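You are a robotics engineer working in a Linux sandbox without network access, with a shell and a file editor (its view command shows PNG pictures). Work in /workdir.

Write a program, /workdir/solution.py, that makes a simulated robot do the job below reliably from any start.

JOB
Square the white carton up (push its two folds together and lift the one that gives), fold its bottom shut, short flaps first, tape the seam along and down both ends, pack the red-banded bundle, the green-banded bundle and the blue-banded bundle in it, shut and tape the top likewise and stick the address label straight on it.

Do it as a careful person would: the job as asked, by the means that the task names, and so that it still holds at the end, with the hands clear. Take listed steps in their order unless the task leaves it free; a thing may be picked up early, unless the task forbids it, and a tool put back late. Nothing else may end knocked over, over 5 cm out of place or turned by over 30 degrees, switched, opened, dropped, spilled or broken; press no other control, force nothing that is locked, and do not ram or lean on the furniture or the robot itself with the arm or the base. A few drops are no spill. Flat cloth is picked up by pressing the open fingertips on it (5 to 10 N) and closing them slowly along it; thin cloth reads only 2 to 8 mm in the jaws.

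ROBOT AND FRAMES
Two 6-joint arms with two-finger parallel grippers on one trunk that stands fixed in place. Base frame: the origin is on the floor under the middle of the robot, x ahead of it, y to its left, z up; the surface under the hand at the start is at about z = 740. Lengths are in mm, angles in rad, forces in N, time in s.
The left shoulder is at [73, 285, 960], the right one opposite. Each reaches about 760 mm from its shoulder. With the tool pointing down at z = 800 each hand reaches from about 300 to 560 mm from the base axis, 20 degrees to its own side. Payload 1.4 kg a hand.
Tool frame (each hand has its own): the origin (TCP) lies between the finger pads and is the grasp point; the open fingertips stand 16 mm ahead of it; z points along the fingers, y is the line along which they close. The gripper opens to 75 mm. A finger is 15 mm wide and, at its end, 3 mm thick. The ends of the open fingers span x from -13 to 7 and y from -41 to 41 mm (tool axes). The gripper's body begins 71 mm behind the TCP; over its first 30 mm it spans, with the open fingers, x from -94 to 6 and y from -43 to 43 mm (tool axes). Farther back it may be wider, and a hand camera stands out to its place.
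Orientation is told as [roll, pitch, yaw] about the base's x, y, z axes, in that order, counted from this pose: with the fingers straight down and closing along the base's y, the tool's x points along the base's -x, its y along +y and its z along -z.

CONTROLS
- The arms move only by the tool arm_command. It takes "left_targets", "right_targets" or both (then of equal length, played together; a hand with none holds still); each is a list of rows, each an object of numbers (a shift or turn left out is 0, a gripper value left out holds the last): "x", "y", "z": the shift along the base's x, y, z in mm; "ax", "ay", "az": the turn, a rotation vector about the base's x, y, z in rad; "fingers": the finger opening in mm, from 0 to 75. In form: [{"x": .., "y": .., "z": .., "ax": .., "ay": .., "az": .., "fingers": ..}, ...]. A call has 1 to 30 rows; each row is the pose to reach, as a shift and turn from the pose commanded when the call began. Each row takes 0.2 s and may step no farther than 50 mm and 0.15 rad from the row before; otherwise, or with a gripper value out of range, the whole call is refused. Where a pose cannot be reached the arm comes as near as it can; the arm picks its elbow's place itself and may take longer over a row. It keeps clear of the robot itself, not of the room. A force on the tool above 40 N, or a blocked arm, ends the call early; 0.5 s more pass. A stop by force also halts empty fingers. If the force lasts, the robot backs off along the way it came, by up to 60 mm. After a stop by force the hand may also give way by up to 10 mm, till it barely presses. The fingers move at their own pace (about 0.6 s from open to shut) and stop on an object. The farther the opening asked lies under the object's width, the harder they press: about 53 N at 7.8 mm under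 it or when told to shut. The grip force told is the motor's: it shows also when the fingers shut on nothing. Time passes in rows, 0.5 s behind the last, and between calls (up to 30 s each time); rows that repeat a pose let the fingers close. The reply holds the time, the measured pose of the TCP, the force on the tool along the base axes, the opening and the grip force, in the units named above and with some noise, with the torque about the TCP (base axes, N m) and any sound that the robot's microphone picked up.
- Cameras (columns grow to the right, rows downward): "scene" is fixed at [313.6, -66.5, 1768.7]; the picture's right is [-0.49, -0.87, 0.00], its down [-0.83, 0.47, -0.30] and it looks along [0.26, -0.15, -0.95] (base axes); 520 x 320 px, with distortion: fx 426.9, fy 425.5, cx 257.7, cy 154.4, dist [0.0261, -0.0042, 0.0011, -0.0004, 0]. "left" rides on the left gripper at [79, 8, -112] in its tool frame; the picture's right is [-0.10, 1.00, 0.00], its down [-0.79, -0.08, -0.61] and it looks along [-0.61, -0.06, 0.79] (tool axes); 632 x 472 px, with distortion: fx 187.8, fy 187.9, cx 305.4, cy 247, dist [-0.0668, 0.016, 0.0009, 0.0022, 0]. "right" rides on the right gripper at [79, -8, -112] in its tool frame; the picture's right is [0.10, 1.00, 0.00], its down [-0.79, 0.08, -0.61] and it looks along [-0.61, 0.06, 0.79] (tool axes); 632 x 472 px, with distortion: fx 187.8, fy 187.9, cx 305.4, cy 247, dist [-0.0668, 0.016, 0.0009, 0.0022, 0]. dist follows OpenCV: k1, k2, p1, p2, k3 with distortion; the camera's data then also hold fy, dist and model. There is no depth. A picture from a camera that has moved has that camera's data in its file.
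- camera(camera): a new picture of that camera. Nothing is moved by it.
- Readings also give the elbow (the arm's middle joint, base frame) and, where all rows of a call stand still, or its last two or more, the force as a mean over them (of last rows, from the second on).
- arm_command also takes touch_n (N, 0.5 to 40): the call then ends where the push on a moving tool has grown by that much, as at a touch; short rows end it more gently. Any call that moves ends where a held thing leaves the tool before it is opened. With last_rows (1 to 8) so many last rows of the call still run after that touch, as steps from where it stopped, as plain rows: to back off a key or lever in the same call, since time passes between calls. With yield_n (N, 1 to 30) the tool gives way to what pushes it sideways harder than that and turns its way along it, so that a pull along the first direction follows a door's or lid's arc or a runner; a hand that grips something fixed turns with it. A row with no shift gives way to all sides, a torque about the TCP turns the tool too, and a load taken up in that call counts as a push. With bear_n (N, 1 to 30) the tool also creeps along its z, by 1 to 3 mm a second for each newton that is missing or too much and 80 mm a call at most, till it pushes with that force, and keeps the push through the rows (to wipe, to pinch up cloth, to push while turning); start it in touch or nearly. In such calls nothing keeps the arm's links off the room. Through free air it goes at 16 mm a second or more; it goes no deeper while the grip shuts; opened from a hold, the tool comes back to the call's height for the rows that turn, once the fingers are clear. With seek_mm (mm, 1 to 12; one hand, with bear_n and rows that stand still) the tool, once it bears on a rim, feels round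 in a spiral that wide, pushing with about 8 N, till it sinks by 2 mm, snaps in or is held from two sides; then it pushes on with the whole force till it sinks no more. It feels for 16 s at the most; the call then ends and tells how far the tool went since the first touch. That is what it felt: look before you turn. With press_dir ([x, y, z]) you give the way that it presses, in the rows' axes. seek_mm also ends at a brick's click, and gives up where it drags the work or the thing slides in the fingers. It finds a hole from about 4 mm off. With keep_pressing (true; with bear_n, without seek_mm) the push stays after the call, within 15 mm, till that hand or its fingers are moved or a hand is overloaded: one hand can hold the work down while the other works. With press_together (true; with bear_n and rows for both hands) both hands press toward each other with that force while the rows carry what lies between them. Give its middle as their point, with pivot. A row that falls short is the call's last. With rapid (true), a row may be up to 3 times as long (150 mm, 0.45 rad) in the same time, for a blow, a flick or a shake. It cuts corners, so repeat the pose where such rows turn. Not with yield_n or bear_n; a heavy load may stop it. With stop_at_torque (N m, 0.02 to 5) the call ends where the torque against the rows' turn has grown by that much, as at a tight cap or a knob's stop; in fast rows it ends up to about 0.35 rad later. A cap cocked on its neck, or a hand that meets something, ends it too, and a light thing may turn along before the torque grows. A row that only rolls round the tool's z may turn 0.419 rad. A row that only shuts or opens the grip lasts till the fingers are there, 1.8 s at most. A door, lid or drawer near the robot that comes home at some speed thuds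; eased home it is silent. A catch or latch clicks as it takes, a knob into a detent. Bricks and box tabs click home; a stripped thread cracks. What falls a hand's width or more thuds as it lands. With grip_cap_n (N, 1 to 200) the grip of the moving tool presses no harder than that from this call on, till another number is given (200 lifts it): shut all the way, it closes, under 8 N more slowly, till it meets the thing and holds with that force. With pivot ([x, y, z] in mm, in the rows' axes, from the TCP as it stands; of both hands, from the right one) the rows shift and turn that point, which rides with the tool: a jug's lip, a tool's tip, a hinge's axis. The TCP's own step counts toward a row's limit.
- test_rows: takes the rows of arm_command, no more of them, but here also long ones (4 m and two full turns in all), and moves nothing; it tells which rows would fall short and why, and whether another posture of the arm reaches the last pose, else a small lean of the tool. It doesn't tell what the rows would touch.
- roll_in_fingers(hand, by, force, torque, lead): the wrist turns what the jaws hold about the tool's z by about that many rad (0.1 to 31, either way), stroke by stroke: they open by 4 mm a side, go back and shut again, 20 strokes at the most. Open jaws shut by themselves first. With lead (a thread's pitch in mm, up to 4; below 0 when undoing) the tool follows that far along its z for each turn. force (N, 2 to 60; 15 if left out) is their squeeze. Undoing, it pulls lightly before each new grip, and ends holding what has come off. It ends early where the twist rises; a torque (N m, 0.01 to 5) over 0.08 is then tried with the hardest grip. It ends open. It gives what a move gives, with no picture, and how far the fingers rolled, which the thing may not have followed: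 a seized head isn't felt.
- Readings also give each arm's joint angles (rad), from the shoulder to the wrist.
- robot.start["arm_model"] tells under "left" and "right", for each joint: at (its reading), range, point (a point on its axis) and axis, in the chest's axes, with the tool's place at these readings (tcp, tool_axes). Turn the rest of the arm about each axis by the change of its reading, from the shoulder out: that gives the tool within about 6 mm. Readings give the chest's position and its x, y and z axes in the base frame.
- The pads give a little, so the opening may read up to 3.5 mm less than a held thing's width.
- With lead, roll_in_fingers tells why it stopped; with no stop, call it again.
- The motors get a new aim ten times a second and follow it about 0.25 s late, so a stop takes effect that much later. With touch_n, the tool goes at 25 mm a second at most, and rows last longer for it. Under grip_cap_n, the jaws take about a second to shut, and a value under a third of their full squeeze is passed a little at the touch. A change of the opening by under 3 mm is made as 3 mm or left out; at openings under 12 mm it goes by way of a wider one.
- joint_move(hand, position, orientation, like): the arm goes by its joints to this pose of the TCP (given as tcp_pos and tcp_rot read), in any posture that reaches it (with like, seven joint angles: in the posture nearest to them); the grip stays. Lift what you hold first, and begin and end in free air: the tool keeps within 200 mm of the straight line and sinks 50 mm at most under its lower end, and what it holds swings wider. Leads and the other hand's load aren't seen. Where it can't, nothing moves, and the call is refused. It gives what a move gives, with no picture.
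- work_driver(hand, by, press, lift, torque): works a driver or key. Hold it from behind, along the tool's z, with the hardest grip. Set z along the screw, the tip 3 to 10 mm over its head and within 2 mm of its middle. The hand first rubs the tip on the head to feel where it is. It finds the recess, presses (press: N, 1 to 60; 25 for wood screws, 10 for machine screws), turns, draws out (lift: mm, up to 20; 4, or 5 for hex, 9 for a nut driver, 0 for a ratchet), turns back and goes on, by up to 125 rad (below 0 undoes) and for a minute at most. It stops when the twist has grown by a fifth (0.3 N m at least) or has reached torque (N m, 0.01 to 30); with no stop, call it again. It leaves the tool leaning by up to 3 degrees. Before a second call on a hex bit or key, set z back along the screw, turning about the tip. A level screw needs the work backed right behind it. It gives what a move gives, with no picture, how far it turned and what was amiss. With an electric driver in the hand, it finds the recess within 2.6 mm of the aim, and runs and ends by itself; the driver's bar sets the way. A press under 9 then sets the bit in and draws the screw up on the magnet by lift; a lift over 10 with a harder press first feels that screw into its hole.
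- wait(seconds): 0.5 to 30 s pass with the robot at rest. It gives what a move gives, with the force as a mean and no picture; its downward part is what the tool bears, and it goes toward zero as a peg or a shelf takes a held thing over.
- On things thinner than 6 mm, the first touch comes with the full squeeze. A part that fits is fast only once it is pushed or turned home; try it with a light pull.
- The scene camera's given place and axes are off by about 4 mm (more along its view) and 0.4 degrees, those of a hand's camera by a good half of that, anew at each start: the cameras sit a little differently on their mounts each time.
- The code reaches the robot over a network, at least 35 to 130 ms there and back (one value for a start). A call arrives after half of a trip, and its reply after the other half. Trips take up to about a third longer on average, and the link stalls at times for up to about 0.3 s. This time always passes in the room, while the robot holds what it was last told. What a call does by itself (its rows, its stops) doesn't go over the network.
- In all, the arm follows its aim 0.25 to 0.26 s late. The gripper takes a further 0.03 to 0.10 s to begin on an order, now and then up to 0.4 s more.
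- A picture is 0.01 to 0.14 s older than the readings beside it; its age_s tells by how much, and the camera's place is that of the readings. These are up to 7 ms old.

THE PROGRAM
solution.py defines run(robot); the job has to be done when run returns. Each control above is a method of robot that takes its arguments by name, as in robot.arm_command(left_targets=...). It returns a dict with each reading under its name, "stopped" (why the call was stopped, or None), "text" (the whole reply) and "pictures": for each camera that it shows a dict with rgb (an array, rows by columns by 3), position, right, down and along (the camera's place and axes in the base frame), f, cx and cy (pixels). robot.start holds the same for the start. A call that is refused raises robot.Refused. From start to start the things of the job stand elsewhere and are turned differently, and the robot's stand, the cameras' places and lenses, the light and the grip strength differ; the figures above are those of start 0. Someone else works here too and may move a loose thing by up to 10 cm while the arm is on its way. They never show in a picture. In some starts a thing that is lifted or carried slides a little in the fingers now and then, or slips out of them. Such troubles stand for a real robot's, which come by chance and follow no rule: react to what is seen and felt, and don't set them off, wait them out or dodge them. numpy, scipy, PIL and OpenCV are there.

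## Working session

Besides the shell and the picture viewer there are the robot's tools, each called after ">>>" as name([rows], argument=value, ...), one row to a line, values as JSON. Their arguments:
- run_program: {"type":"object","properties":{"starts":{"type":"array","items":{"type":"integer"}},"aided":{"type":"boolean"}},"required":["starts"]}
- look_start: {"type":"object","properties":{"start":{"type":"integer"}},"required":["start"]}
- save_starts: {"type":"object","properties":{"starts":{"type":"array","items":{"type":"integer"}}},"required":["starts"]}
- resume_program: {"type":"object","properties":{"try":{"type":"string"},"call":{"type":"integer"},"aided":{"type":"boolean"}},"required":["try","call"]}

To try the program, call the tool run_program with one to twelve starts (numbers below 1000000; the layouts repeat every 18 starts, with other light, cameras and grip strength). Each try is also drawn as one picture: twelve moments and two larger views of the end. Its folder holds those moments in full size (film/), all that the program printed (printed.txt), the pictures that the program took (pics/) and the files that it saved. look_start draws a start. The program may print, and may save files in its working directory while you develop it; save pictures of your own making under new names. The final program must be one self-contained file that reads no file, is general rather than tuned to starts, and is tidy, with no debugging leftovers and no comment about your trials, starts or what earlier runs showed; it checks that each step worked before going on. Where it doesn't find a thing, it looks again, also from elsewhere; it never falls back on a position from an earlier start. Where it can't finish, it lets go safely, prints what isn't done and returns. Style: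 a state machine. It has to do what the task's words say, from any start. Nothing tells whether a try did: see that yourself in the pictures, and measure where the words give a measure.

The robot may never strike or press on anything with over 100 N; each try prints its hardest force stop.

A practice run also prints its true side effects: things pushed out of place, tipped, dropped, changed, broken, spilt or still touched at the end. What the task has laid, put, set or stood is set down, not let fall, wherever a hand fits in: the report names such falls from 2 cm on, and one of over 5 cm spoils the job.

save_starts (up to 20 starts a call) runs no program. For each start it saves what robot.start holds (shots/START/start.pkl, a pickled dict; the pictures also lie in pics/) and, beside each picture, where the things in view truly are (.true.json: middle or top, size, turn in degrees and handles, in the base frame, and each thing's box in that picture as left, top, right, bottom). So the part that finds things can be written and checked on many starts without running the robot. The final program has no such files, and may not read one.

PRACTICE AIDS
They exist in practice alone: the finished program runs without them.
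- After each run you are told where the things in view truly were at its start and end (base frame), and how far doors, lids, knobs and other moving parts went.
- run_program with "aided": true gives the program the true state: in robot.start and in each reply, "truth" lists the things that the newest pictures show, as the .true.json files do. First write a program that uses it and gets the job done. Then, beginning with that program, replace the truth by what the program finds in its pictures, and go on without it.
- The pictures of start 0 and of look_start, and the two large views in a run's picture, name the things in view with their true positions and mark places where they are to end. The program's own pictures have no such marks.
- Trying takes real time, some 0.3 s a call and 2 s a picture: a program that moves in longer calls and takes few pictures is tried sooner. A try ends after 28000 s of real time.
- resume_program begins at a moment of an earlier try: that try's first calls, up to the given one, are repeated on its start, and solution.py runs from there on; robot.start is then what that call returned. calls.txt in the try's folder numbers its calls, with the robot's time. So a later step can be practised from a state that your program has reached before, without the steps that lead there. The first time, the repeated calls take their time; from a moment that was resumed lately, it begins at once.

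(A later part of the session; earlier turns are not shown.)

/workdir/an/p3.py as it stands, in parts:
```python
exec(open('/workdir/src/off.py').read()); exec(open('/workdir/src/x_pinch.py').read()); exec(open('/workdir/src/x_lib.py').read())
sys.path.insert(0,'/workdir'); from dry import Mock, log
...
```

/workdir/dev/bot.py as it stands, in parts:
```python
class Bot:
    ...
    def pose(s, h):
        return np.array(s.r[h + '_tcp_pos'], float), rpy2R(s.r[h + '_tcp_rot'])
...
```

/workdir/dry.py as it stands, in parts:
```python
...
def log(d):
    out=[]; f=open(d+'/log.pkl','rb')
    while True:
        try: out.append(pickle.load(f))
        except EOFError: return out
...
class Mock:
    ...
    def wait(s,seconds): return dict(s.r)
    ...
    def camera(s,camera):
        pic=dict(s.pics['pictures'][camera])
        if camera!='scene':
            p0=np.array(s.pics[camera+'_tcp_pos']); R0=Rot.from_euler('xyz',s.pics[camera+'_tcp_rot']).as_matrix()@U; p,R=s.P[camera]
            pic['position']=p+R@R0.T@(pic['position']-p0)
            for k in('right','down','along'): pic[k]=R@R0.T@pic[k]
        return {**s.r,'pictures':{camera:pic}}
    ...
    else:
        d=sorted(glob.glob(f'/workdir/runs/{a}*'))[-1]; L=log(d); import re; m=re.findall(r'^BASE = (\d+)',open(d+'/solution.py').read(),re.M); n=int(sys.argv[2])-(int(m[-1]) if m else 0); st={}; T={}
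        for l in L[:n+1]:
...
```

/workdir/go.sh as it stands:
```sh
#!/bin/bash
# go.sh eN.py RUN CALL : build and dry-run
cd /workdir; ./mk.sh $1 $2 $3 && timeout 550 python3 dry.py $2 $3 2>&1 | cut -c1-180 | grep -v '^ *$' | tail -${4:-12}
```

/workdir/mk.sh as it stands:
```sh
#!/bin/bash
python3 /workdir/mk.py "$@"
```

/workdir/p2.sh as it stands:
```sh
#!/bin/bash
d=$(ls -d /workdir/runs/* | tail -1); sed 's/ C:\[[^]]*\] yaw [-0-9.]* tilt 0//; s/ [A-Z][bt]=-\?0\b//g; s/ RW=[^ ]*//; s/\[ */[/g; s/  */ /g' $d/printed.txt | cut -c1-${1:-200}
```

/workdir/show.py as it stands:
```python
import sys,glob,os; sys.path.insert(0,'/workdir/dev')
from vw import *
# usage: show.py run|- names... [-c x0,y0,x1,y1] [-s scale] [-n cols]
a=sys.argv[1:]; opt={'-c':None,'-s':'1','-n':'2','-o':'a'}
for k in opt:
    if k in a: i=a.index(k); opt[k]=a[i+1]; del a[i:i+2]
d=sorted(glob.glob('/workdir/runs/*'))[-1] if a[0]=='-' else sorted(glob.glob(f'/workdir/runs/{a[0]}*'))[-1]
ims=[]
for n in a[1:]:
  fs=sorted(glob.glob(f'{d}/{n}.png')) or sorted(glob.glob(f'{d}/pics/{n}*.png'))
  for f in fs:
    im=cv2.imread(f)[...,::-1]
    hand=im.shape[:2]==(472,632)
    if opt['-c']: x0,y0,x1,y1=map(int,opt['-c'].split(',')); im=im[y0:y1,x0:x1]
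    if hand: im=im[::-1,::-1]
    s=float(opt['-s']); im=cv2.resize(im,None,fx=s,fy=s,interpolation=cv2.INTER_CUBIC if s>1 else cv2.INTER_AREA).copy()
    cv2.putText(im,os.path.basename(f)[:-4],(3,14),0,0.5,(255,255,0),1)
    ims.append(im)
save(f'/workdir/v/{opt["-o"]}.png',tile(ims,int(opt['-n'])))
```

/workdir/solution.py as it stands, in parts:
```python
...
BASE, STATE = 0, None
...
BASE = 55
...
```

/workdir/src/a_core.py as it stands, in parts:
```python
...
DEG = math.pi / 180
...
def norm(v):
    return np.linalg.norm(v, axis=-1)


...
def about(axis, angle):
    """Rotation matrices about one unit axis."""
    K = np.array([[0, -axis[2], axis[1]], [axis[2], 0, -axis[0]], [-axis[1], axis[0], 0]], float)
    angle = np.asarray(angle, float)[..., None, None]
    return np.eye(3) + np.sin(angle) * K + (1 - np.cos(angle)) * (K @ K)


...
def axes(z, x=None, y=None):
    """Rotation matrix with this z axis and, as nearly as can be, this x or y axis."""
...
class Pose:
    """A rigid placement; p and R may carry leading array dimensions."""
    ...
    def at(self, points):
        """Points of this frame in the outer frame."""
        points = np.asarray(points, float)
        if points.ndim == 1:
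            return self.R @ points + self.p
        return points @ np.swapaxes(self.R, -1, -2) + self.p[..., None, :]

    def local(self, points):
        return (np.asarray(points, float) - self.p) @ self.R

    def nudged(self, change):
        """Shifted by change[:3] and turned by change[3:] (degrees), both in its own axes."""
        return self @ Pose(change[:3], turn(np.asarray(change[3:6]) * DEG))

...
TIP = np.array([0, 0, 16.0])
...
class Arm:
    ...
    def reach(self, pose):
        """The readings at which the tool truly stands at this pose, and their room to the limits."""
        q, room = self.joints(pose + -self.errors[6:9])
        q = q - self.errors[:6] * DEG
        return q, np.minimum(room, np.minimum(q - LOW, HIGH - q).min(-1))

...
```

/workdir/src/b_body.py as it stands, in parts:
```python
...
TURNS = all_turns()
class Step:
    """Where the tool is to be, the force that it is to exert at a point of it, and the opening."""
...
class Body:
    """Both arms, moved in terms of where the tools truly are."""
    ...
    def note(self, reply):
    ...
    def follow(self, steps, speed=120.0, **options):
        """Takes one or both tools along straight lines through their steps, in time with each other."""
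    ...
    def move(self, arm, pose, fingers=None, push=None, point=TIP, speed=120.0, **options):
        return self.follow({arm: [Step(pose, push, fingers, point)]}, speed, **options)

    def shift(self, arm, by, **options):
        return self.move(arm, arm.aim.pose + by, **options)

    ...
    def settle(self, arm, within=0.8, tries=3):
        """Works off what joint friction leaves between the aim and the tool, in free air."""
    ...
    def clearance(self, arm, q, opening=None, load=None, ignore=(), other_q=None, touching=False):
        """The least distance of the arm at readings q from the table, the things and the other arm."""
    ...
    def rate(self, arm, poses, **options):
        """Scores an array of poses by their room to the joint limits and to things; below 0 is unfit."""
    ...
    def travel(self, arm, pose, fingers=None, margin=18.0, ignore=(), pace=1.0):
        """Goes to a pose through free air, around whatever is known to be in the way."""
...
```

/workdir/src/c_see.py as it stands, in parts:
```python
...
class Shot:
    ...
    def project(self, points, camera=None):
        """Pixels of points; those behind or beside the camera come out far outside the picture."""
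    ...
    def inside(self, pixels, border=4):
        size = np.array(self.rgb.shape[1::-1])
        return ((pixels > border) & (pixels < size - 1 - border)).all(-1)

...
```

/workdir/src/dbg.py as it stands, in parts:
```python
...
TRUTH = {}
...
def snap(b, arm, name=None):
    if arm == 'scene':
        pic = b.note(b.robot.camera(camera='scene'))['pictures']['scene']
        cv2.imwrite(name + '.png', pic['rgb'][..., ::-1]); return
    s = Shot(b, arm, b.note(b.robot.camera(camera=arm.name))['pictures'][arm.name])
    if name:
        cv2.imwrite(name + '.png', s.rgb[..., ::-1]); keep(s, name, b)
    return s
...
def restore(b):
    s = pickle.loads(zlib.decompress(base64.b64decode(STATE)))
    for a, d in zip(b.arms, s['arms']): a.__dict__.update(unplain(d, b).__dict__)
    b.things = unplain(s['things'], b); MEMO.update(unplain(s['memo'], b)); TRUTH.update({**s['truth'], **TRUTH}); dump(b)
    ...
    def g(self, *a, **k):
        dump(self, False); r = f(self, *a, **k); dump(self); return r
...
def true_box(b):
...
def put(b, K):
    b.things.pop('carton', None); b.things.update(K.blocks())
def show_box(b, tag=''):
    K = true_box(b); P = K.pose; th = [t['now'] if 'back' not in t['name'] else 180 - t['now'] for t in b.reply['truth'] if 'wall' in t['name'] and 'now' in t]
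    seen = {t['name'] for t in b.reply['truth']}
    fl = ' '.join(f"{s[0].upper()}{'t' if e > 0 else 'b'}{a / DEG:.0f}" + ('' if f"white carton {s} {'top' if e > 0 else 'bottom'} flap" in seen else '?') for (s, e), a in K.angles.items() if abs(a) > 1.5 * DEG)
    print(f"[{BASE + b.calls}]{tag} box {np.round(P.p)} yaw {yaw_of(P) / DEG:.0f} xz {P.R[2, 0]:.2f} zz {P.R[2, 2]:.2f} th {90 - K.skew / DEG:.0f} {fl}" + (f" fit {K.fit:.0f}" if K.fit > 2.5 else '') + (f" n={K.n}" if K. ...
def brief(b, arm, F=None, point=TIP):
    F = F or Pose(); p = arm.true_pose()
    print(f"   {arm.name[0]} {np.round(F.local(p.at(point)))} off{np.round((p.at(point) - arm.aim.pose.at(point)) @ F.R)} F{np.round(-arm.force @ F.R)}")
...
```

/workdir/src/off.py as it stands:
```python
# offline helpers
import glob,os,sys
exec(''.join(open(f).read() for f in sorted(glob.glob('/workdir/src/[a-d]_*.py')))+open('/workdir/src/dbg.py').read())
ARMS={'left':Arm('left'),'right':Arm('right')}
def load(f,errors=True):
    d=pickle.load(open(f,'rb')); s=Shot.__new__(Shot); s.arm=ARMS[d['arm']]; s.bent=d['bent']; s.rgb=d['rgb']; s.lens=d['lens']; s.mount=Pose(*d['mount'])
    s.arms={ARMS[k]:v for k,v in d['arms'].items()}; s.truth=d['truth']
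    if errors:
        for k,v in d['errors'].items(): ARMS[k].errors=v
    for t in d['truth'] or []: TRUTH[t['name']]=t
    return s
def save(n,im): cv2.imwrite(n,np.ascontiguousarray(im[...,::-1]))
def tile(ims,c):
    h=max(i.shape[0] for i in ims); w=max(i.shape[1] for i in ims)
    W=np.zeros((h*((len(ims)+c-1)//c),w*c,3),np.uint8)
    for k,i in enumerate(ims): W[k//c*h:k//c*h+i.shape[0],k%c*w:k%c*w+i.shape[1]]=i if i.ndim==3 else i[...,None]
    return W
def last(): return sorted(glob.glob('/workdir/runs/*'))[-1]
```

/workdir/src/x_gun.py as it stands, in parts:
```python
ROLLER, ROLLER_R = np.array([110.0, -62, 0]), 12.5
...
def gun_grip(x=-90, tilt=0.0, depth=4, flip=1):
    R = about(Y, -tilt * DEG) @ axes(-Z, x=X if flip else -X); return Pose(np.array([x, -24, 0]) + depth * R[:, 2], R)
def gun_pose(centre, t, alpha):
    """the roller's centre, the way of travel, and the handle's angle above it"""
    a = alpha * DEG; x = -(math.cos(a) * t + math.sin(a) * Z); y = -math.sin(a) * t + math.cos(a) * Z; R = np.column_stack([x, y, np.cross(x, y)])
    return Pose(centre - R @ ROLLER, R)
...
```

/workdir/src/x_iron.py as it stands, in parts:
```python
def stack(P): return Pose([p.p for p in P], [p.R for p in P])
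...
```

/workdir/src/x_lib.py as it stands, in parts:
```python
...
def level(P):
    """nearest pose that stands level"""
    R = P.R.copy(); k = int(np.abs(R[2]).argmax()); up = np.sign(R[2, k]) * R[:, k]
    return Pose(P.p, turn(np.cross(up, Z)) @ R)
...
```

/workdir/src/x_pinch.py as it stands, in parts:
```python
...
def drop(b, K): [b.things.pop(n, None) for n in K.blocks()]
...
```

>>> resume_program(try="029_start1", call=55, aided=true)

```text
start 1: the program ran to its end; ended at 97 s after 8 calls; force stops 0; side effects: none; picture: runs/056_start1/film.png
truly, at the start (base frame, mm): red-banded bundle middle [689.0, 39.0, 757.0], turned 144.0 degrees; white carton inside top [359.0, -190.0, 818.0], turned -107.0 degrees; green-banded bundle middle [497.0, -15.0, 757.0], turned 33.0 degrees; blue-banded bundle middle [592.0, -75.0, 757.0], turned -135.0 degrees; address label middle [763.0, -82.0, 815.0], turned -155.0 degrees; white carton left bottom flap middle [331.0, -145.0, 748.0], turned to 0.0 degrees (shut 90.0, open 0.0); white carton front bottom flap middle [317.0, -177.0, 742.0], turned to 0.0 degrees (shut 90.0, open 0.0); white carton left wall middle [412.0, -169.0, 748.0], turned to 2.0 degrees (shut 90.0, open 0.0); white carton back bottom flap middle [274.0, -321.0, 751.0], turned to 0.0 degrees (shut 90.0, open 0.0); white carton back wall middle [359.0, -346.0, 751.0], turned to 178.0 degrees (shut 90.0, open 0.0); white carton left top flap middle [494.0, -193.0, 748.0], turned to 0.0 degrees (shut 90.0, open 0.0); white carton front top flap middle [487.0, -228.0, 742.0], turned to 0.0 degrees (shut 90.0, open 0.0); white carton back top flap middle [444.0, -372.0, 751.0], turned to 0.0 degrees (shut 90.0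, open 0.0); red tape gun middle [199.0, -571.0, 769.0], turned -15.0 degrees; carton leaflet middle [647.0, -493.0, 873.0], turned -129.0 degrees
truly, at the end (base frame, mm): red-banded bundle middle [703.0, 54.0, 757.0], turned 141.0 degrees; white carton inside top [418.0, -83.0, 818.0], turned -109.0 degrees; green-banded bundle middle [615.0, 103.0, 757.0], turned 42.0 degrees; blue-banded bundle middle [647.0, 2.0, 757.0], turned -129.0 degrees; address label middle [763.0, -82.0, 815.0], turned -155.0 degrees; red tape gun middle [199.0, -571.0, 769.0], turned -15.0 degrees; white carton left top flap middle [552.0, -92.0, 748.0], turned to 0.1 degrees (shut 90.0, open 0.0); white carton left wall middle [472.0, -64.0, 748.0], turned to 2.0 degrees (shut 90.0, open 0.0); white carton front top flap middle [544.0, -126.0, 742.0], turned to 0.1 degrees (shut 90.0, open 0.0); white carton left bottom flap middle [391.0, -37.0, 748.0], turned to 0.1 degrees (shut 90.0, open 0.0); label feeder middle [774.0, -106.0, 777.0], turned -155.0 degrees; carton leaflet middle [647.0, -493.0, 873.0], turned -129.0 degrees; white carton front bottom flap middle [376.0, -69.0, 742.0], turned to 0.1 degrees (shut 90.0, open 0.0); white carton right top flap middle [481.0, -300.0, 744.0], turned to 0.2 degrees (shut 90.0, open 0.0); white carton right wall middle [401.0, -273.0, 744.0], turned to 2.0 degrees (shut 90.0, open 0.0); white carton back top flap middle [496.0, -268.0, 751.0], turned to 0.2 degrees (shut 90.0, open 0.0)
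truly, parts that move: white carton left bottom flap turns from 90 (shut) to 0 (open) degrees: 0 at the start, 0 to 0.1 on the way, 0.1 at the end; white carton front bottom flap turns from 90 (shut) to 0 (open) degrees: 0 at the start, 0 to 0.1 on the way, 0.1 at the end; white carton left wall turns from 90 (shut) to 0 (open) degrees: 2 at the start, 2 to 2.1 on the way, 2 at the end; white carton back bottom flap turns from 90 (shut) to 0 (open) degrees: 0 at the start, 0 to 0.2 on the way, 0.2 at the end; white carton back wall turns from 90 (shut) to 0 (open) degrees: 178 at the start, 177.9 to 178 on the way, 178 at the end; white carton left top flap turns from 90 (shut) to 0 (open) degrees: 0 at the start, 0 to 0.1 on the way, 0.1 at the end; white carton front top flap turns from 90 (shut) to 0 (open) degrees: 0 at the start, 0 to 0.1 on the way, 0.1 at the end; white carton back top flap turns from 90 (shut) to 0 (open) degrees: 0 at the start, 0 to 0.2 on the way, 0.2 at the end
```

```bash
cd /workdir && ./p2.sh 300 | head; python3 show.py - g0 g1 g2 g3 -c 120,0,560,330 -s 1.35
```

```text
1.0
[[308.0, 123.0], [235.0, 79.0], [0.0, 198.0]]
1.0
[[299.0, 209.0], [243.0, 184.0], [133.0, 217.0]]
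1.0
[[301.0, 197.0], [266.0, 170.0], [-29.0, 166.0]]
0.15031406423242485
[[397.0, 117.0], [409.0, 159.0], [578.0, 169.0]]
 
```

View /workdir/v/a.png

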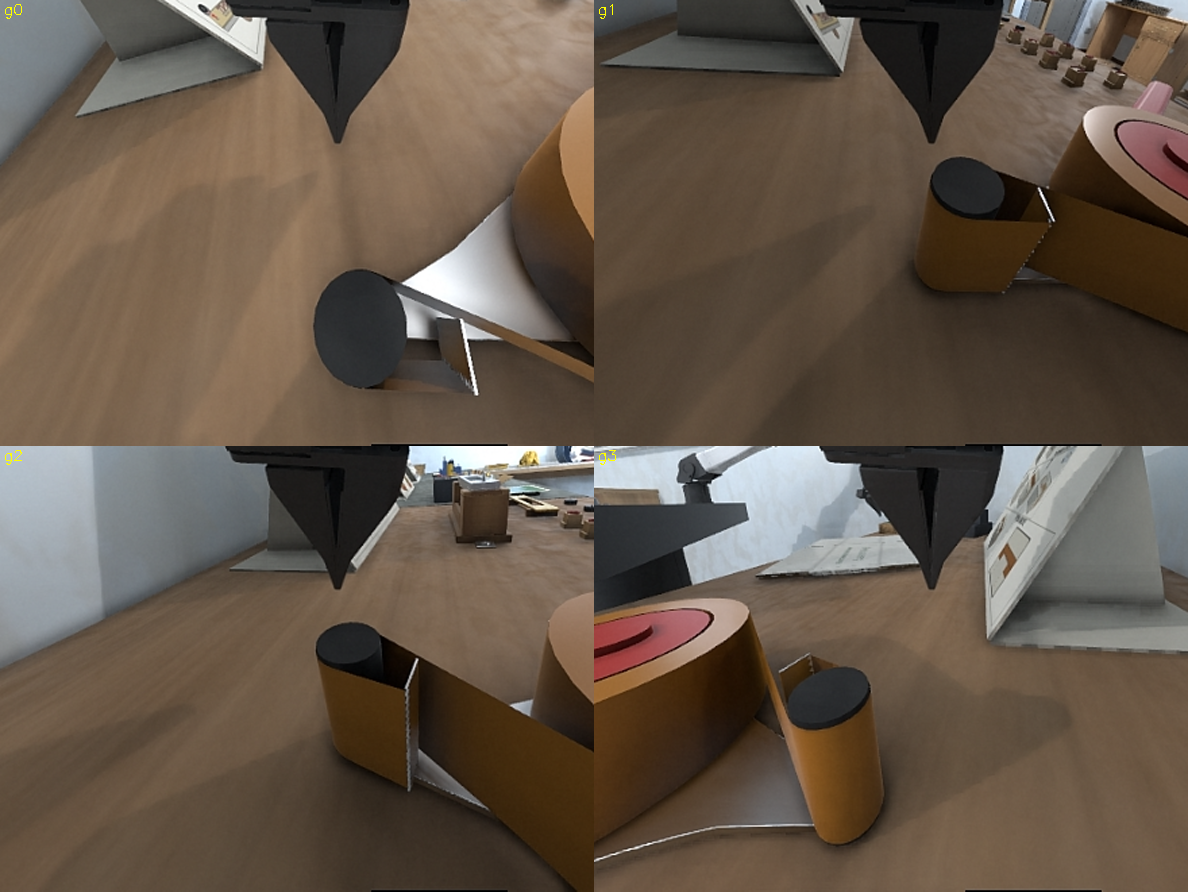

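```bash
cd /workdir && cat > src/e45.py <<'E'
def run(robot):
    b = Body(robot); restore(b); L, R = b.left, b.right
    K = show_box(b); K.pose = level(K.pose); g = gun_grip(-85, 15); pt = g.local(ROLLER)
    t = -K.pose.R[:, 0]; c = K.pose.p + 52 * Z; F = Pose(c, axes(Z, x=t)); y = F.R[:, 1]
    def go(s, h, a, ft, fz):
        b.follow({R: [Step(gun_pose(c + s * t + h * Z, t, a) @ g, ft * t - fz * Z, point=pt)]}, 50); print((s, h, a, fz), end=''); brief(b, R, F, pt)
    print([(a, round(float(R.reach(gun_pose(c - 80 * t + 12 * Z, t, a) @ g)[1]), 2)) for a in range(10, 160, 15)])
    R.trim *= 0
    for a in (70, 95, 115, 45):
        try:
            go(-75, 35, a, 0, 0); b.settle(R); go(-75, 12, a, 0, 2); go(-75, 12, a, 0, 9); b.note(robot.wait(seconds=1)); go(-45, 12, a, 1, 9); go(-30, 12, a, 0, 2); go(-30, 35, a, 0, 0); snap(b, L, f'l{a}'); show_box(b)
        except Failed as e: print(e)
    print(' ' * 2500)
E
./go.sh e45.py 055 234 40 | head -4 | cut -c1-200
```

```text
state of call 234
[234] box [ 448. -145.  868.] yaw -44 xz 0.02 zz -1.00 th 87 Lb90 Rb90 Ft4 Fb90 Bb90
[(10, 0.28), (25, 0.44), (40, 0.66), (55, 0.9), (70, 0.93), (85, 0.72), (100, 0.55), (115, 0.42), (130, 0.3), (145, 0.21)]
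(-75, 35, 70, 0)   r [-90.  -6.  54.] off[-15.  -6.  19.] F[2. 2. 2.]
```

>>> resume_program(try="055_start1", call=234, aided=true)

```text
start 1: the program ran to its end; ended at 515 s after 43 calls; force stops 0; side effects: order gun is still touched; order carton back bottom is still touched; order carton front bottom is still touched; picture: runs/057_start1/film.png
truly, at the start (base frame, mm): red-banded bundle middle [689.0, 39.0, 757.0], turned 144.0 degrees; white carton inside top [359.0, -190.0, 818.0], turned -107.0 degrees; green-banded bundle middle [497.0, -15.0, 757.0], turned 33.0 degrees; blue-banded bundle middle [592.0, -75.0, 757.0], turned -135.0 degrees; address label middle [763.0, -82.0, 815.0], turned -155.0 degrees; white carton left bottom flap middle [331.0, -145.0, 748.0], turned to 0.0 degrees (shut 90.0, open 0.0); white carton front bottom flap middle [317.0, -177.0, 742.0], turned to 0.0 degrees (shut 90.0, open 0.0); white carton left wall middle [412.0, -169.0, 748.0], turned to 2.0 degrees (shut 90.0, open 0.0); white carton back bottom flap middle [274.0, -321.0, 751.0], turned to 0.0 degrees (shut 90.0, open 0.0); white carton back wall middle [359.0, -346.0, 751.0], turned to 178.0 degrees (shut 90.0, open 0.0); white carton left top flap middle [494.0, -193.0, 748.0], turned to 0.0 degrees (shut 90.0, open 0.0); white carton front top flap middle [487.0, -228.0, 742.0], turned to 0.0 degrees (shut 90.0, open 0.0); white carton back top flap middle [444.0, -372.0, 751.0], turned to 0.0 degrees (shut 90.0, open 0.0); red tape gun middle [199.0, -571.0, 769.0], turned -15.0 degrees; carton leaflet middle [647.0, -493.0, 873.0], turned -129.0 degrees
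truly, at the end (base frame, mm): white carton middle [389.0, -199.0, 866.0], turned -44.0 degrees; red-banded bundle middle [722.0, 73.0, 757.0], turned 138.0 degrees; green-banded bundle middle [615.0, 103.0, 757.0], turned 42.0 degrees; blue-banded bundle middle [664.0, 22.0, 757.0], turned -132.0 degrees; address label middle [763.0, -82.0, 815.0], turned -155.0 degrees; white carton front bottom flap middle [415.0, -172.0, 917.0], turned to 90.3 degrees (shut 90.0, open 0.0); red tape gun middle [427.0, -131.0, 1096.0], turned -44.0 degrees; white carton back bottom flap middle [474.0, -121.0, 917.0], turned to 90.3 degrees (shut 90.0, open 0.0); white carton left bottom flap middle [390.0, -96.0, 913.0], turned to 90.0 degrees (shut 90.0, open 0.0); white carton right bottom flap middle [498.0, -197.0, 913.0], turned to 90.0 degrees (shut 90.0, open 0.0); white carton left wall middle [364.0, -68.0, 866.0], turned to 87.4 degrees (shut 90.0, open 0.0); white carton back wall middle [500.0, -94.0, 866.0], turned to 92.6 degrees (shut 90.0, open 0.0); white carton front top flap middle [391.0, -197.0, 778.0], turned to 4.4 degrees (shut 90.0, open 0.0); white carton back top flap middle [501.0, -93.0, 778.0], turned to -0.6 degrees (shut 90.0, open 0.0); label feeder middle [774.0, -106.0, 777.0], turned -155.0 degrees; carton leaflet middle [647.0, -493.0, 873.0], turned -129.0 degrees
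truly, parts that move: white carton left bottom flap turns from 90 (shut) to 0 (open) degrees: 0 at the start, 0 to 90 on the way, 90 at the end; white carton front bottom flap turns from 90 (shut) to 0 (open) degrees: 0 at the start, 0 to 90.3 on the way, 90.3 at the end; white carton left wall turns from 90 (shut) to 0 (open) degrees: 2 at the start, 2 to 87.4 on the way, 87.4 at the end; white carton back bottom flap turns from 90 (shut) to 0 (open) degrees: 0 at the start, 0 to 90.3 on the way, 90.3 at the end; white carton back wall turns from 90 (shut) to 0 (open) degrees: 178 at the start, 92.6 to 178 on the way, 92.6 at the end; white carton left top flap turns from 90 (shut) to 0 (open) degrees: 0 at the start, 0 to 1.2 on the way, 1.1 at the end; white carton front top flap turns from 90 (shut) to 0 (open) degrees: 0 at the start, 0 to 4.4 on the way, 4.4 at the end; white carton back top flap turns from 90 (shut) to 0 (open) degrees: 0 at the start, -0.6 to 0 on the way, -0.6 at the end
```

```bash
cd /workdir && ./p2.sh 120 | cut -c1-110; python3 show.py - l70 l95 l115 l45 -c 120,130,420,370 -s 1.5
```

```text
[234] box [448. -145. 868.] yaw -44 xz 0.02 zz -1.00 th 87 Lb90 Rb90 Ft4 Fb90 Bb90
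[(10, 0.28), (25, 0.44), (40, 0.66), (55, 0.9), (70, 0.93), (85, 0.72), (100, 0.55), (115, 0.42), (130, 0.3), 
(-75, 35, 70, 0) r [-76. 4. 33.] off[-1. 4. -2.] F[-1. -3. 6.]
(-75, 12, 70, 2) r [-72. 3. 9.] off[3. 3. -3.] F[1. 1. 1.]
(-75, 12, 70, 9) r [-71. 2. 9.] off[4. 2. -3.] F[1. 0. -5.]
(-45, 12, 70, 9) r [-45. 1. 9.] off[0. 1. -3.] F[4. 2. -6.]
(-30, 12, 70, 2) r [-33. -1. 9.] off[-3. -1. -3.] F[2. 4. 1.]
(-30, 35, 70, 0) r [-29. -2. 33.] off[1. -2. -2.] F[1. 1. 5.]
[244] box [447. -144. 866.] yaw -44 xz -0.00 zz -1.00 th 87 Lb90 Rb90 Ft3 Fb90 Bb90
(-75, 35, 95, 0) r [-73. -0. 36.] off[2. -0. 1.] F[-1. -1. 2.]
(-75, 12, 95, 2) r [-76. -1. 11.] off[-1. -1. -1.] F[3. 1. 1.]
(-75, 12, 95, 9) r [-77. -1. 11.] off[-2. -1. -1.] F[-0. -1. -4.]
(-45, 12, 95, 9) r [-53. -1. 11.] off[-8. -1. -1.] F[-0. 0. -5.]
(-30, 12, 95, 2) r [-37. -3. 12.] off[-7. -3. -0.] F[2. 1. 1.]
(-30, 35, 95, 0) r [-32. 1. 34.] off[-2. 1. -1.] F[0. -1. 6.]
[255] box [447. -144. 866.] yaw -44 xz -0.00 zz -1.00 th 87 Lb90 Rb90 Ft3 Fb90 Bb90
(-75, 35, 115, 0) r [-76. 2. 32.] off[-1. 2. -3.] F[-5. -2. 6.]
(-75, 12, 115, 2) r [-75. -1. 13.] off[-0. -1. 1.] F[5. 2. -1.]
(-75, 12, 115, 9) r [-76. -2. 13.] off[-1. -2. 1.] F[-1. -1. -5.]
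(-45, 12, 115, 9) r [-75. -5. 12.] off[-30. -5. -0.] F[1. -2. -7.]
(-30, 12, 115, 2) r [-63. -8. 12.] off[-33. -8. 0.] F[4. 1. 0.]
(-30, 35, 115, 0) r [-28. 1. 34.] off[2. 1. -1.] F[-6. -4. 8.]
[266] box [447. -144. 866.] yaw -44 xz -0.00 zz -1.00 th 87 Lb90 Rb90 Ft3 Fb90 Bb90
(-75, 35, 45, 0) r [-68. -2. 28.] off[7. -2. -7.] F[1. 1. 2.]
(-75, 12, 45, 2) r [-69. 4. 7.] off[6. 4. -5.] F[0. -1. 1.]
(-75, 12, 45, 9) r [-69. 3. 7.] off[6. 3. -5.] F[-0. -0. -4.]
(-45, 12, 45, 9) r [-68. 21. 6.] off[-23. 21. -6.] F[9. 1. -2.]
(-30, 12, 45, 2) r [-57. 19. 16.] off[-27. 19. 4.] F[3. -1. -0.]
(-30, 35, 45, 0) r [-33. -0. 37.] off[-3. -0. 2.] F[1. 0. 5.]
[277] box [444. -146. 866.] yaw -44 xz -0.00 zz -1.00 th 87 Lb90 Rb90 Ft4 Fb90 Bb90
 
```

View /workdir/v/a.png

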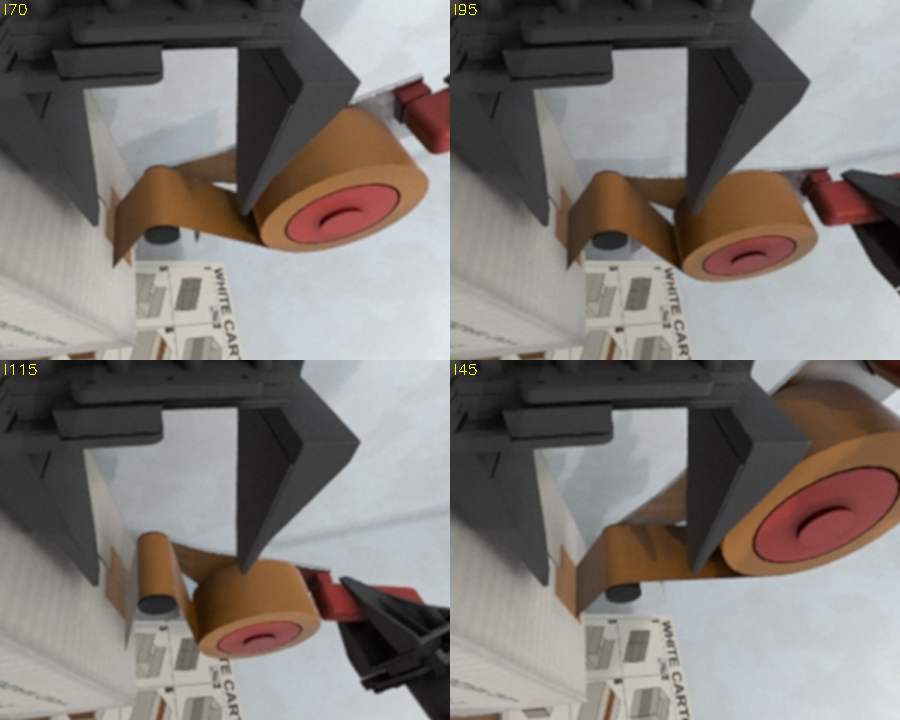

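```bash
cd /workdir && cat > an/tri.py <<'E'
exec(open('/workdir/src/off.py').read().replace("def last","def last_"))
S=[load(f'/workdir/runs/056_start1/g{k}.pkl') for k in range(4)]
t=TRUTH['red tape gun']; G=Pose(t['centre'],about(Z,t['yaw']*DEG))
obs={'roller':{0:(360,328),1:(373,187),2:(348,201),3:(236,251)},'tip':{0:(477,394),1:(460,221),2:(407,244),3:(216,208)},'base':{0:(464,319),1:(445,188),2:(418,213),3:(186,226)},'tipb':{1:(409,293),2:(409,344)}}
px=lambda p:np.array([559.5-(p[0]+.5)/1.35,329.5-(p[1]+.5)/1.35])
rims=[]
for s in S:
    r=s.rgb.astype(float); m=((r[...,0]>1.7*r[...,1])&(r[...,2]>0.75*r[...,1])&(r[...,0]>70)).astype(np.uint8); m=cv2.morphologyEx(m,cv2.MORPH_CLOSE,np.ones((5,5)))
    c=max(cv2.findContours(m,cv2.RETR_EXTERNAL,cv2.CHAIN_APPROX_NONE)[0],key=cv2.contourArea)[:,0].astype(float); rims.append(c[s.inside(c,3)][::4])
def back(s,cam,pix,z):
    fx,fy,cx,cy,*d=s.lens; u=cv2.undistortPoints(pix[:,None],np.array([[fx,0,cx],[0,fy,cy],[0,0,1]]),np.array(d))[:,0]; ray=np.c_[u,np.ones(len(u))]@cam.R.T
    return G.local(cam.p+ray*((z+769-cam.p[2])/ray[:,2])[:,None])
from scipy.optimize import least_squares
def res(x):
    o=[]; cams=[s.camera().nudged(x[16+6*k:22+6*k]) for k,s in enumerate(S)]
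    for i,(n,d) in enumerate(obs.items()):
        for k,p in d.items(): o+=list(S[k].project(G.at(x[3*i:3*i+3]),cams[k])-px(p))
    for s,c,r in zip(S,cams,rims): o+=list(0.3*(norm(back(s,c,r,x[14])[:,:2]-x[12:14])-x[15]))
    return np.r_[o,x[16:]/np.tile([1.5,1.5,1.5,.4,.4,.4],4)]
x=least_squares(res,np.r_[141,-56,25,130,-29,25,120,-35,25,130,-29,-25,31,6,25,36,np.zeros(24)],loss='soft_l1').x
print(x[:16].reshape(4,4).ravel().round(1)); print('rel hub',(x[:12].reshape(4,3)-[x[12],x[13],0]).round(1)); print('rel roller',(x[:12].reshape(4,3)-x[:3]).round(1)); print(np.abs(res(x)[:28]).round(1))
c=S[0].camera().nudged(x[16:22]); print('roller rim',norm(back(S[0],c,np.array([px(p) for p in((314,328),(407,328),(360,269),(360,388))]),x[2])[:,:2]-x[:2]))
E
python3 an/tri.py
```

```text
[169.5 -22.2  69.5 167.6 -18.1  69.7 166.2 -19.7  69.8 167.5 -18.2  61.7 153.6 -14.6  70.9   4.9]
rel hub [[15.9 -7.6 69.5]
 [14.  -3.5 69.7]
 [12.6 -5.1 69.8]
 [14.  -3.5 61.7]]
rel roller [[ 0.   0.   0. ]
 [-2.   4.1  0.2]
 [-3.3  2.5  0.2]
 [-2.   4.  -7.8]]
[0.4 1.3 0.3 0.7 0.2 0.  0.4 1.  0.2 0.3 0.1 0.1 0.2 0.4 0.5 0.9 0.7 0.5 0.4 0.3 0.7 0.1 0.  0.4 0.1 0.3 0.2 0.3]
roller rim [2.02 1.93 2.16 1.88]
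```

```bash
cd /workdir && sed -i "s/o+=list(0.3\*(norm(back(s,c,r,x\[14\])\[:,:2\]-x\[12:14\])-x\[15\]))/o+=list(0.3*np.tanh((norm(back(s,c,r,x[14])[:,:2]-x[12:14])\/x[15]-1)*36))/; s/,loss='soft_l1'//" an/tri.py && python3 an/tri.py
```

```text
[144.2 -42.5  25.  131.8 -16.7  25.7 123.2 -26.7  26.2 131.5 -17.  -25.1  36.1  16.3  26.5  36.4]
rel hub [[108.  -58.8  25. ]
 [ 95.6 -33.   25.7]
 [ 87.1 -43.   26.2]
 [ 95.4 -33.3 -25.1]]
rel roller [[  0.    0.    0. ]
 [-12.4  25.8   0.7]
 [-21.   15.9   1.3]
 [-12.7  25.5 -50.1]]
[0.3 1.1 0.2 0.6 0.1 0.2 1.2 0.6 0.4 0.3 0.5 0.2 0.2 0.3 0.5 0.3 0.7 0.8 0.1 0.2 0.3 0.1 1.1 0.1 0.1 0.4 0.2 0.3]
roller rim [12.65 12.12 13.65 11.74]
```

```bash
cd /workdir && cat > src/e46.py <<'E'
def run(robot):
    b = Body(robot); restore(b); L, R = b.left, b.right
    K = show_box(b); K.pose = level(K.pose); g = gun_grip(-85, 15); pt = g.local(ROLLER)
    t = -K.pose.R[:, 0]; c = K.pose.p + 50 * Z + 13 * t; F = Pose(c, axes(Z, x=t)); y = F.R[:, 1]
    def go(s, h, a, ft, fz):
        b.follow({R: [Step(gun_pose(c + s * t + h * Z, t, a) @ g, ft * t - fz * Z, point=pt)]}, 50); K = true_box(b); print((s, h, a, ft, fz), np.round(F.local(K.pose.p)), end=''); brief(b, R, F, pt)
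    go(-135, -45, 85, 0, 0); b.settle(R)
    for k, x in enumerate([(-125.5, -45, 85, 3, 0), (-125.5, -45, 85, 6.5, 0), (-125.5, -45, 85, 6.5, 0), (-125.5, -25, 85, 5, -1), (-125.5, -3, 85, 4, -1), (-125.5, 14, 85, 0, -1), (-108, 14, 80, 0, 0), (-105, 12.5, 80, 0, 5), (-70, 12.5, 80, 1, 5), (-30, 12.5, 80, 1, 5)]):
        go(*x)
        if k in (5, 9): snap(b, L, f'l{k}')
    b.move(L, L.aim.pose, speed=60); b.shift(L, 70 * Z + 20 * t); show_box(b); snap(b, L, 'l10'); b.note(robot.wait(seconds=10)); snap(b, L, 'l11'); show_box(b)
    print(' ' * 2500)
E
./go.sh e46.py 054 220 1
```

```text
state of call 220
[239] box [ 448. -145.  868.] yaw -44 xz 0.02 zz -1.00 th 87 Lb90 Rb90 Ft4 Fb90 Bb89
```

>>> resume_program(try="054_start1", call=220, aided=true)

```text
start 1: the program ran to its end; ended at 469 s after 20 calls; force stops 0; side effects: order gun is still touched; picture: runs/058_start1/film.png
truly, at the start (base frame, mm): red-banded bundle middle [689.0, 39.0, 757.0], turned 144.0 degrees; white carton inside top [359.0, -190.0, 818.0], turned -107.0 degrees; green-banded bundle middle [497.0, -15.0, 757.0], turned 33.0 degrees; blue-banded bundle middle [592.0, -75.0, 757.0], turned -135.0 degrees; address label middle [763.0, -82.0, 815.0], turned -155.0 degrees; white carton left bottom flap middle [331.0, -145.0, 748.0], turned to 0.0 degrees (shut 90.0, open 0.0); white carton front bottom flap middle [317.0, -177.0, 742.0], turned to 0.0 degrees (shut 90.0, open 0.0); white carton left wall middle [412.0, -169.0, 748.0], turned to 2.0 degrees (shut 90.0, open 0.0); white carton back bottom flap middle [274.0, -321.0, 751.0], turned to 0.0 degrees (shut 90.0, open 0.0); white carton back wall middle [359.0, -346.0, 751.0], turned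 to 178.0 degrees (shut 90.0, open 0.0); white carton left top flap middle [494.0, -193.0, 748.0], turned to 0.0 degrees (shut 90.0, open 0.0); white carton front top flap middle [487.0, -228.0, 742.0], turned to 0.0 degrees (shut 90.0, open 0.0); white carton back top flap middle [444.0, -372.0, 751.0], turned to 0.0 degrees (shut 90.0, open 0.0); red tape gun middle [199.0, -571.0, 769.0], turned -15.0 degrees; carton leaflet middle [647.0, -493.0, 873.0], turned -129.0 degrees
truly, at the end (base frame, mm): white carton middle [391.0, -198.0, 866.0], turned -44.0 degrees; red-banded bundle middle [722.0, 73.0, 757.0], turned 138.0 degrees; white carton inside top [445.0, -143.0, 911.0], turned -44.0 degrees; green-banded bundle middle [615.0, 103.0, 757.0], turned 42.0 degrees; blue-banded bundle middle [664.0, 22.0, 757.0], turned -132.0 degrees; address label middle [763.0, -82.0, 815.0], turned -155.0 degrees; red tape gun middle [480.0, -184.0, 1079.0], turned -38.0 degrees; white carton front bottom flap middle [418.0, -170.0, 917.0], turned to 90.3 degrees (shut 90.0, open 0.0); white carton left bottom flap middle [393.0, -95.0, 913.0], turned to 90.0 degrees (shut 90.0, open 0.0); white carton back bottom flap middle [476.0, -119.0, 917.0], turned to 89.9 degrees (shut 90.0, open 0.0); white carton left wall middle [367.0, -67.0, 866.0], turned to 87.4 degrees (shut 90.0, open 0.0); white carton back wall middle [503.0, -92.0, 866.0], turned to 92.6 degrees (shut 90.0, open 0.0); white carton front top flap middle [393.0, -196.0, 778.0], turned to 2.7 degrees (shut 90.0, open 0.0); white carton left top flap middle [367.0, -68.0, 782.0], turned to 1.2 degrees (shut 90.0, open 0.0); white carton back top flap middle [502.0, -93.0, 778.0], turned to 1.4 degrees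 (shut 90.0, open 0.0)
truly, parts that move: white carton left bottom flap turns from 90 (shut) to 0 (open) degrees: 0 at the start, 0 to 90 on the way, 90 at the end; white carton front bottom flap turns from 90 (shut) to 0 (open) degrees: 0 at the start, 0 to 90.3 on the way, 90.3 at the end; white carton left wall turns from 90 (shut) to 0 (open) degrees: 2 at the start, 2 to 87.4 on the way, 87.4 at the end; white carton back bottom flap turns from 90 (shut) to 0 (open) degrees: 0 at the start, 0 to 90 on the way, 89.9 at the end; white carton back wall turns from 90 (shut) to 0 (open) degrees: 178 at the start, 92.6 to 178 on the way, 92.6 at the end; white carton left top flap turns from 90 (shut) to 0 (open) degrees: 0 at the start, 0 to 1.2 on the way, 1.2 at the end; white carton front top flap turns from 90 (shut) to 0 (open) degrees: 0 at the start, 0 to 3.7 on the way, 2.7 at the end; white carton back top flap turns from 90 (shut) to 0 (open) degrees: 0 at the start, 0 to 1.4 on the way, 1.4 at the end
```

```bash
cd /workdir && ./p2.sh 120 | cut -c1-110; python3 show.py - l5 l9 l10 l11 -c 120,100,520,370 -s 1.3
```

```text
[220] box [448. -145. 868.] yaw -44 xz 0.02 zz -1.00 th 87 Lb90 Rb90 Ft4 Fb90 Bb89
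(-135, -45, 85, 0, 0) [-13. 0. -50.] r [-138. 4. -50.] off[-3. 4. -5.] F[2. -0. 3.]
(-125.5, -45, 85, 3, 0) [-13. 0. -50.] r [-125. 1. -42.] off[0. 1. 3.] F[6. 3. 5.]
(-125.5, -45, 85, 6.5, 0) [-13. 0. -51.] r [-125. 1. -43.] off[0. 1. 2.] F[6. -1. 4.]
(-125.5, -45, 85, 6.5, 0) [-13. 0. -51.] r [-125. 1. -42.] off[0. 1. 3.] F[8. 0. 4.]
(-125.5, -25, 85, 5, -1) [-13. 0. -51.] r [-124. 2. -26.] off[1. 2. -1.] F[1. -3. 7.]
(-125.5, -3, 85, 4, -1) [-13. 0. -51.] r [-124. 0. -2.] off[2. 0. 1.] F[3. -1. 6.]
(-125.5, 14, 85, 0, -1) [-13. -0. -51.] r [-126. -4. 25.] off[-0. -4. 11.] F[4. 3. 1.]
(-108, 14, 80, 0, 0) [-13. -0. -51.] r [-108. -1. 15.] off[0. -1. 1.] F[2. 2. 1.]
(-105, 12.5, 80, 0, 5) [-12. 0. -52.] r [-104. 3. 11.] off[1. 3. -2.] F[0. 1. 0.]
(-70, 12.5, 80, 1, 5) [-12. 0. -52.] r [-65. 2. 11.] off[5. 2. -1.] F[2. 1. -0.]
(-30, 12.5, 80, 1, 5) [-12. 0. -52.] r [-24. 3. 11.] off[6. 3. -1.] F[2. -0. 2.]
[237] box [447. -145. 866.] yaw -44 xz -0.00 zz -1.00 th 87 Lb90 Rb90 Ft3 Fb90 Bb90
[240] box [447. -145. 866.] yaw -44 xz -0.00 zz -1.00 th 87 Lb90 Rb90 Ft3 Fb90 Bb90
 
```

View /workdir/v/a.png

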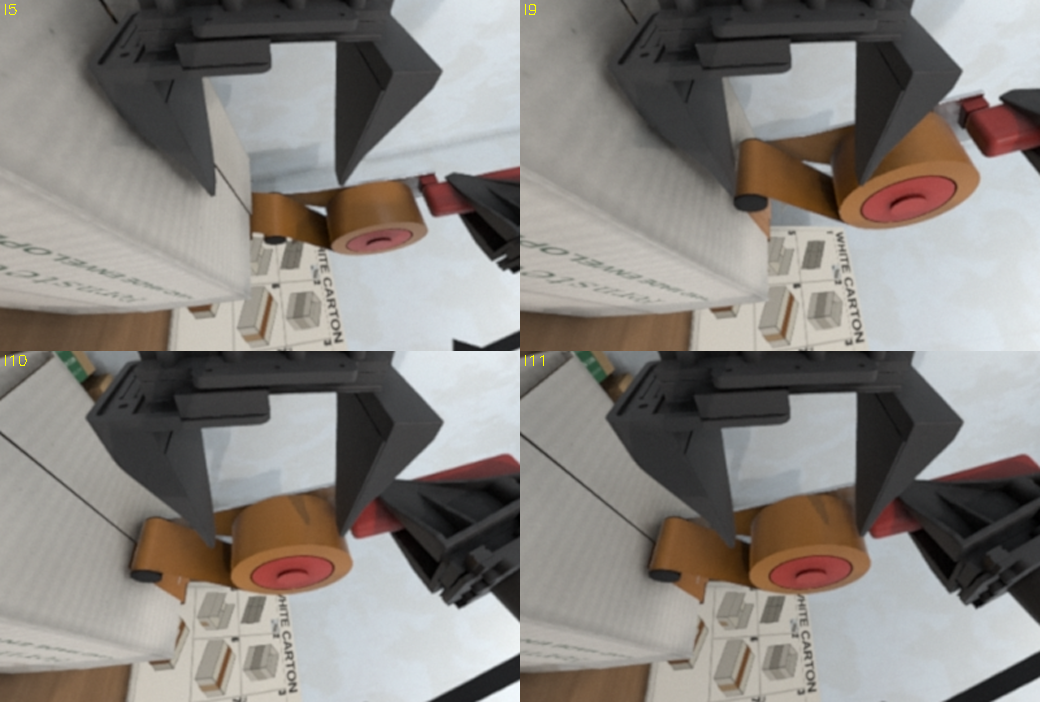

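```bash
cd /workdir && cat > an/ga.py <<'E'
import pickle,sys,glob,numpy as np,re
d=sorted(glob.glob(f'/workdir/runs/{sys.argv[1]}*'))[-1]; f=open(d+'/log.pkl','rb'); k=int(re.findall(r'^BASE = (\d+)',open(d+'/solution.py').read(),re.M)[-1])
t=np.array([-.719,.695,0]); c=np.array([447,-145,920])
while True:
    try: l=pickle.load(f)
    except EOFError: break
    for g in l.get('truth') or []:
        if g['name']=='red tape gun' and int(sys.argv[2])<=k<=int(sys.argv[3]):
            v=np.array(g['handles'][0])-g['centre']; a=np.arctan2(v[2],v@t)+np.radians(10.8); Z=np.eye(3)[2]
            r=g['centre']-139.4*(np.cos(a)*t+np.sin(a)*Z)-52.8*(-np.sin(a)*t+np.cos(a)*Z)-c
            print(k,'alpha %.0f'%np.degrees(a),'roller s %.0f h %.0f'%(r@t,r[2]),'tilt',g['tilt'],l['text'][l['text'].find('sound'):][:60] if 'sound' in l['text'] else '')
    k+=1
E
python3 an/ga.py 057 254 268
```

```text
254 alpha 95 roller s -42 h 36 tilt 91 
255 alpha 95 roller s -42 h 36 tilt 91 
256 alpha 114 roller s -85 h 33 tilt 91 
257 alpha 115 roller s -84 h 38 tilt 91 
258 alpha 114 roller s -85 h 37 tilt 91 
259 alpha 116 roller s -80 h 32 tilt 91 
260 alpha 116 roller s -85 h 15 tilt 92 
261 alpha 116 roller s -84 h 15 tilt 91 
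262 alpha 116 roller s -84 h 15 tilt 91 
263 alpha 111 roller s -84 h 14 tilt 92 
264 alpha 110 roller s -71 h 15 tilt 92 
265 alpha 115 roller s -38 h 35 tilt 90 
266 alpha 115 roller s -38 h 35 tilt 90 
267 alpha 47 roller s -75 h 32 tilt 91 
268 alpha 45 roller s -82 h 36 tilt 90 
```

```bash
cd /workdir && cat > src/e47.py <<'E'
def run(robot):
    b = Body(robot); restore(b); L, R = b.left, b.right
    K = show_box(b); K.pose = level(K.pose); g = gun_grip(-85, 15); pt = g.local(ROLLER)
    t = -K.pose.R[:, 0]; c = K.pose.p + 52 * Z + 13 * t; F = Pose(c, axes(Z, x=t)); y = F.R[:, 1]
    def G(s, h, a): return gun_pose(c + s * t + h * Z, t, a) @ g
    def go(s, h, a, ft, fz):
        b.follow({R: [Step(G(s, h, a), ft * t - fz * Z, point=pt)]}, 50); K = true_box(b); print((s, h, a, ft, fz), np.round(F.local(K.pose.p)), end=''); brief(b, R, F, pt)
    drop(b, K); print([(a, [round(float(b.rate(R, stack([G(125, h, a)]), ignore=('arm',))[0]), 2) for h in (0, -50)]) for a in range(0, 60, 10)]); put(b, K)
    A = 30; path = [(-30, 12.5, 80), (20, 12.5, 65), (70, 12.5, 50), (113, 12.5, 40), (126, 0, A), (126, -50, A), (150, -50, 55)]
    qs = [R.reach(G(*x))[0] for x in path]; opts = []
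    for s in (-40, 0, 40):
        spot = K.pose.p + 54 * Z + s * t - 55 * y; P = Pose(spot - TURNS @ TIP, TURNS); r = b.rate(L, P, opening=0, touching=True, ignore=('arm',)); ok = np.flatnonzero(r > 0.3)
        q = L.reach(P[ok])[0]; r = np.minimum(r[ok], np.min([b.clearance(L, q, opening=0, ignore=('carton',), touching=True, other_q=o) for o in qs], 0) / 25); opts.append((r.max(), s, P[ok][int(r.argmax())]))
    r, s, P = max(opts, key=lambda o: o[0]); print([round(o[0], 2) for o in opts], P.R[:, 2] @ F.R, P.R[:, 0] @ F.R)
    b.travel(L, P + 25 * Z, 0); b.settle(L); b.move(L, P, push=-12 * Z, speed=60); brief(b, L, F)
    for k, x in enumerate([(20, 12.5, 65, 1, 5), (70, 12.5, 50, 1, 5), (105, 12.5, 40, 1, 5), (112, 12.5, 40, 0, 0), (130, 10, A, 0, 0), (128, -10, A, 0, 0), (125.5, -10, A, -5, 0), (125.5, -30, A, -5, 1), (125.5, -50, A, -5, 1)]):
        go(*x)
        if k in (5, 8): snap(b, L, f'l{k}'); snap(b, R, f'r{k}')
    print(' ' * 2500)
E
./go.sh e47.py 058 240 30 | head -6 | cut -c1-250
```

```text
state of call 237
[240] box [ 447. -145.  866.] yaw -44 xz -0.00 zz -1.00 th 87 Lb90 Rb90 Ft3 Fb90 Bb90
[(0, [-0.06, -0.14]), (10, [1.0, -0.6]), (20, [1.0, 0.63]), (30, [1.0, 1.0]), (40, [1.0, 1.0]), (50, [1.0, 1.0])]
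[np.float64(0.88), np.float64(0.97), np.float64(1.0)] [-0.49  0.73 -0.49] [0.8  0.59 0.08]
   l [ 46. -69. -83.] off[ 19. -14. -85.] F[1. 0. 1.]
(20, 12.5, 65, 1, 5) [-13.  -0. -52.]   r [30.  2.  8.] off[10.  2. -5.] F[ 2. -0. -1.]
```

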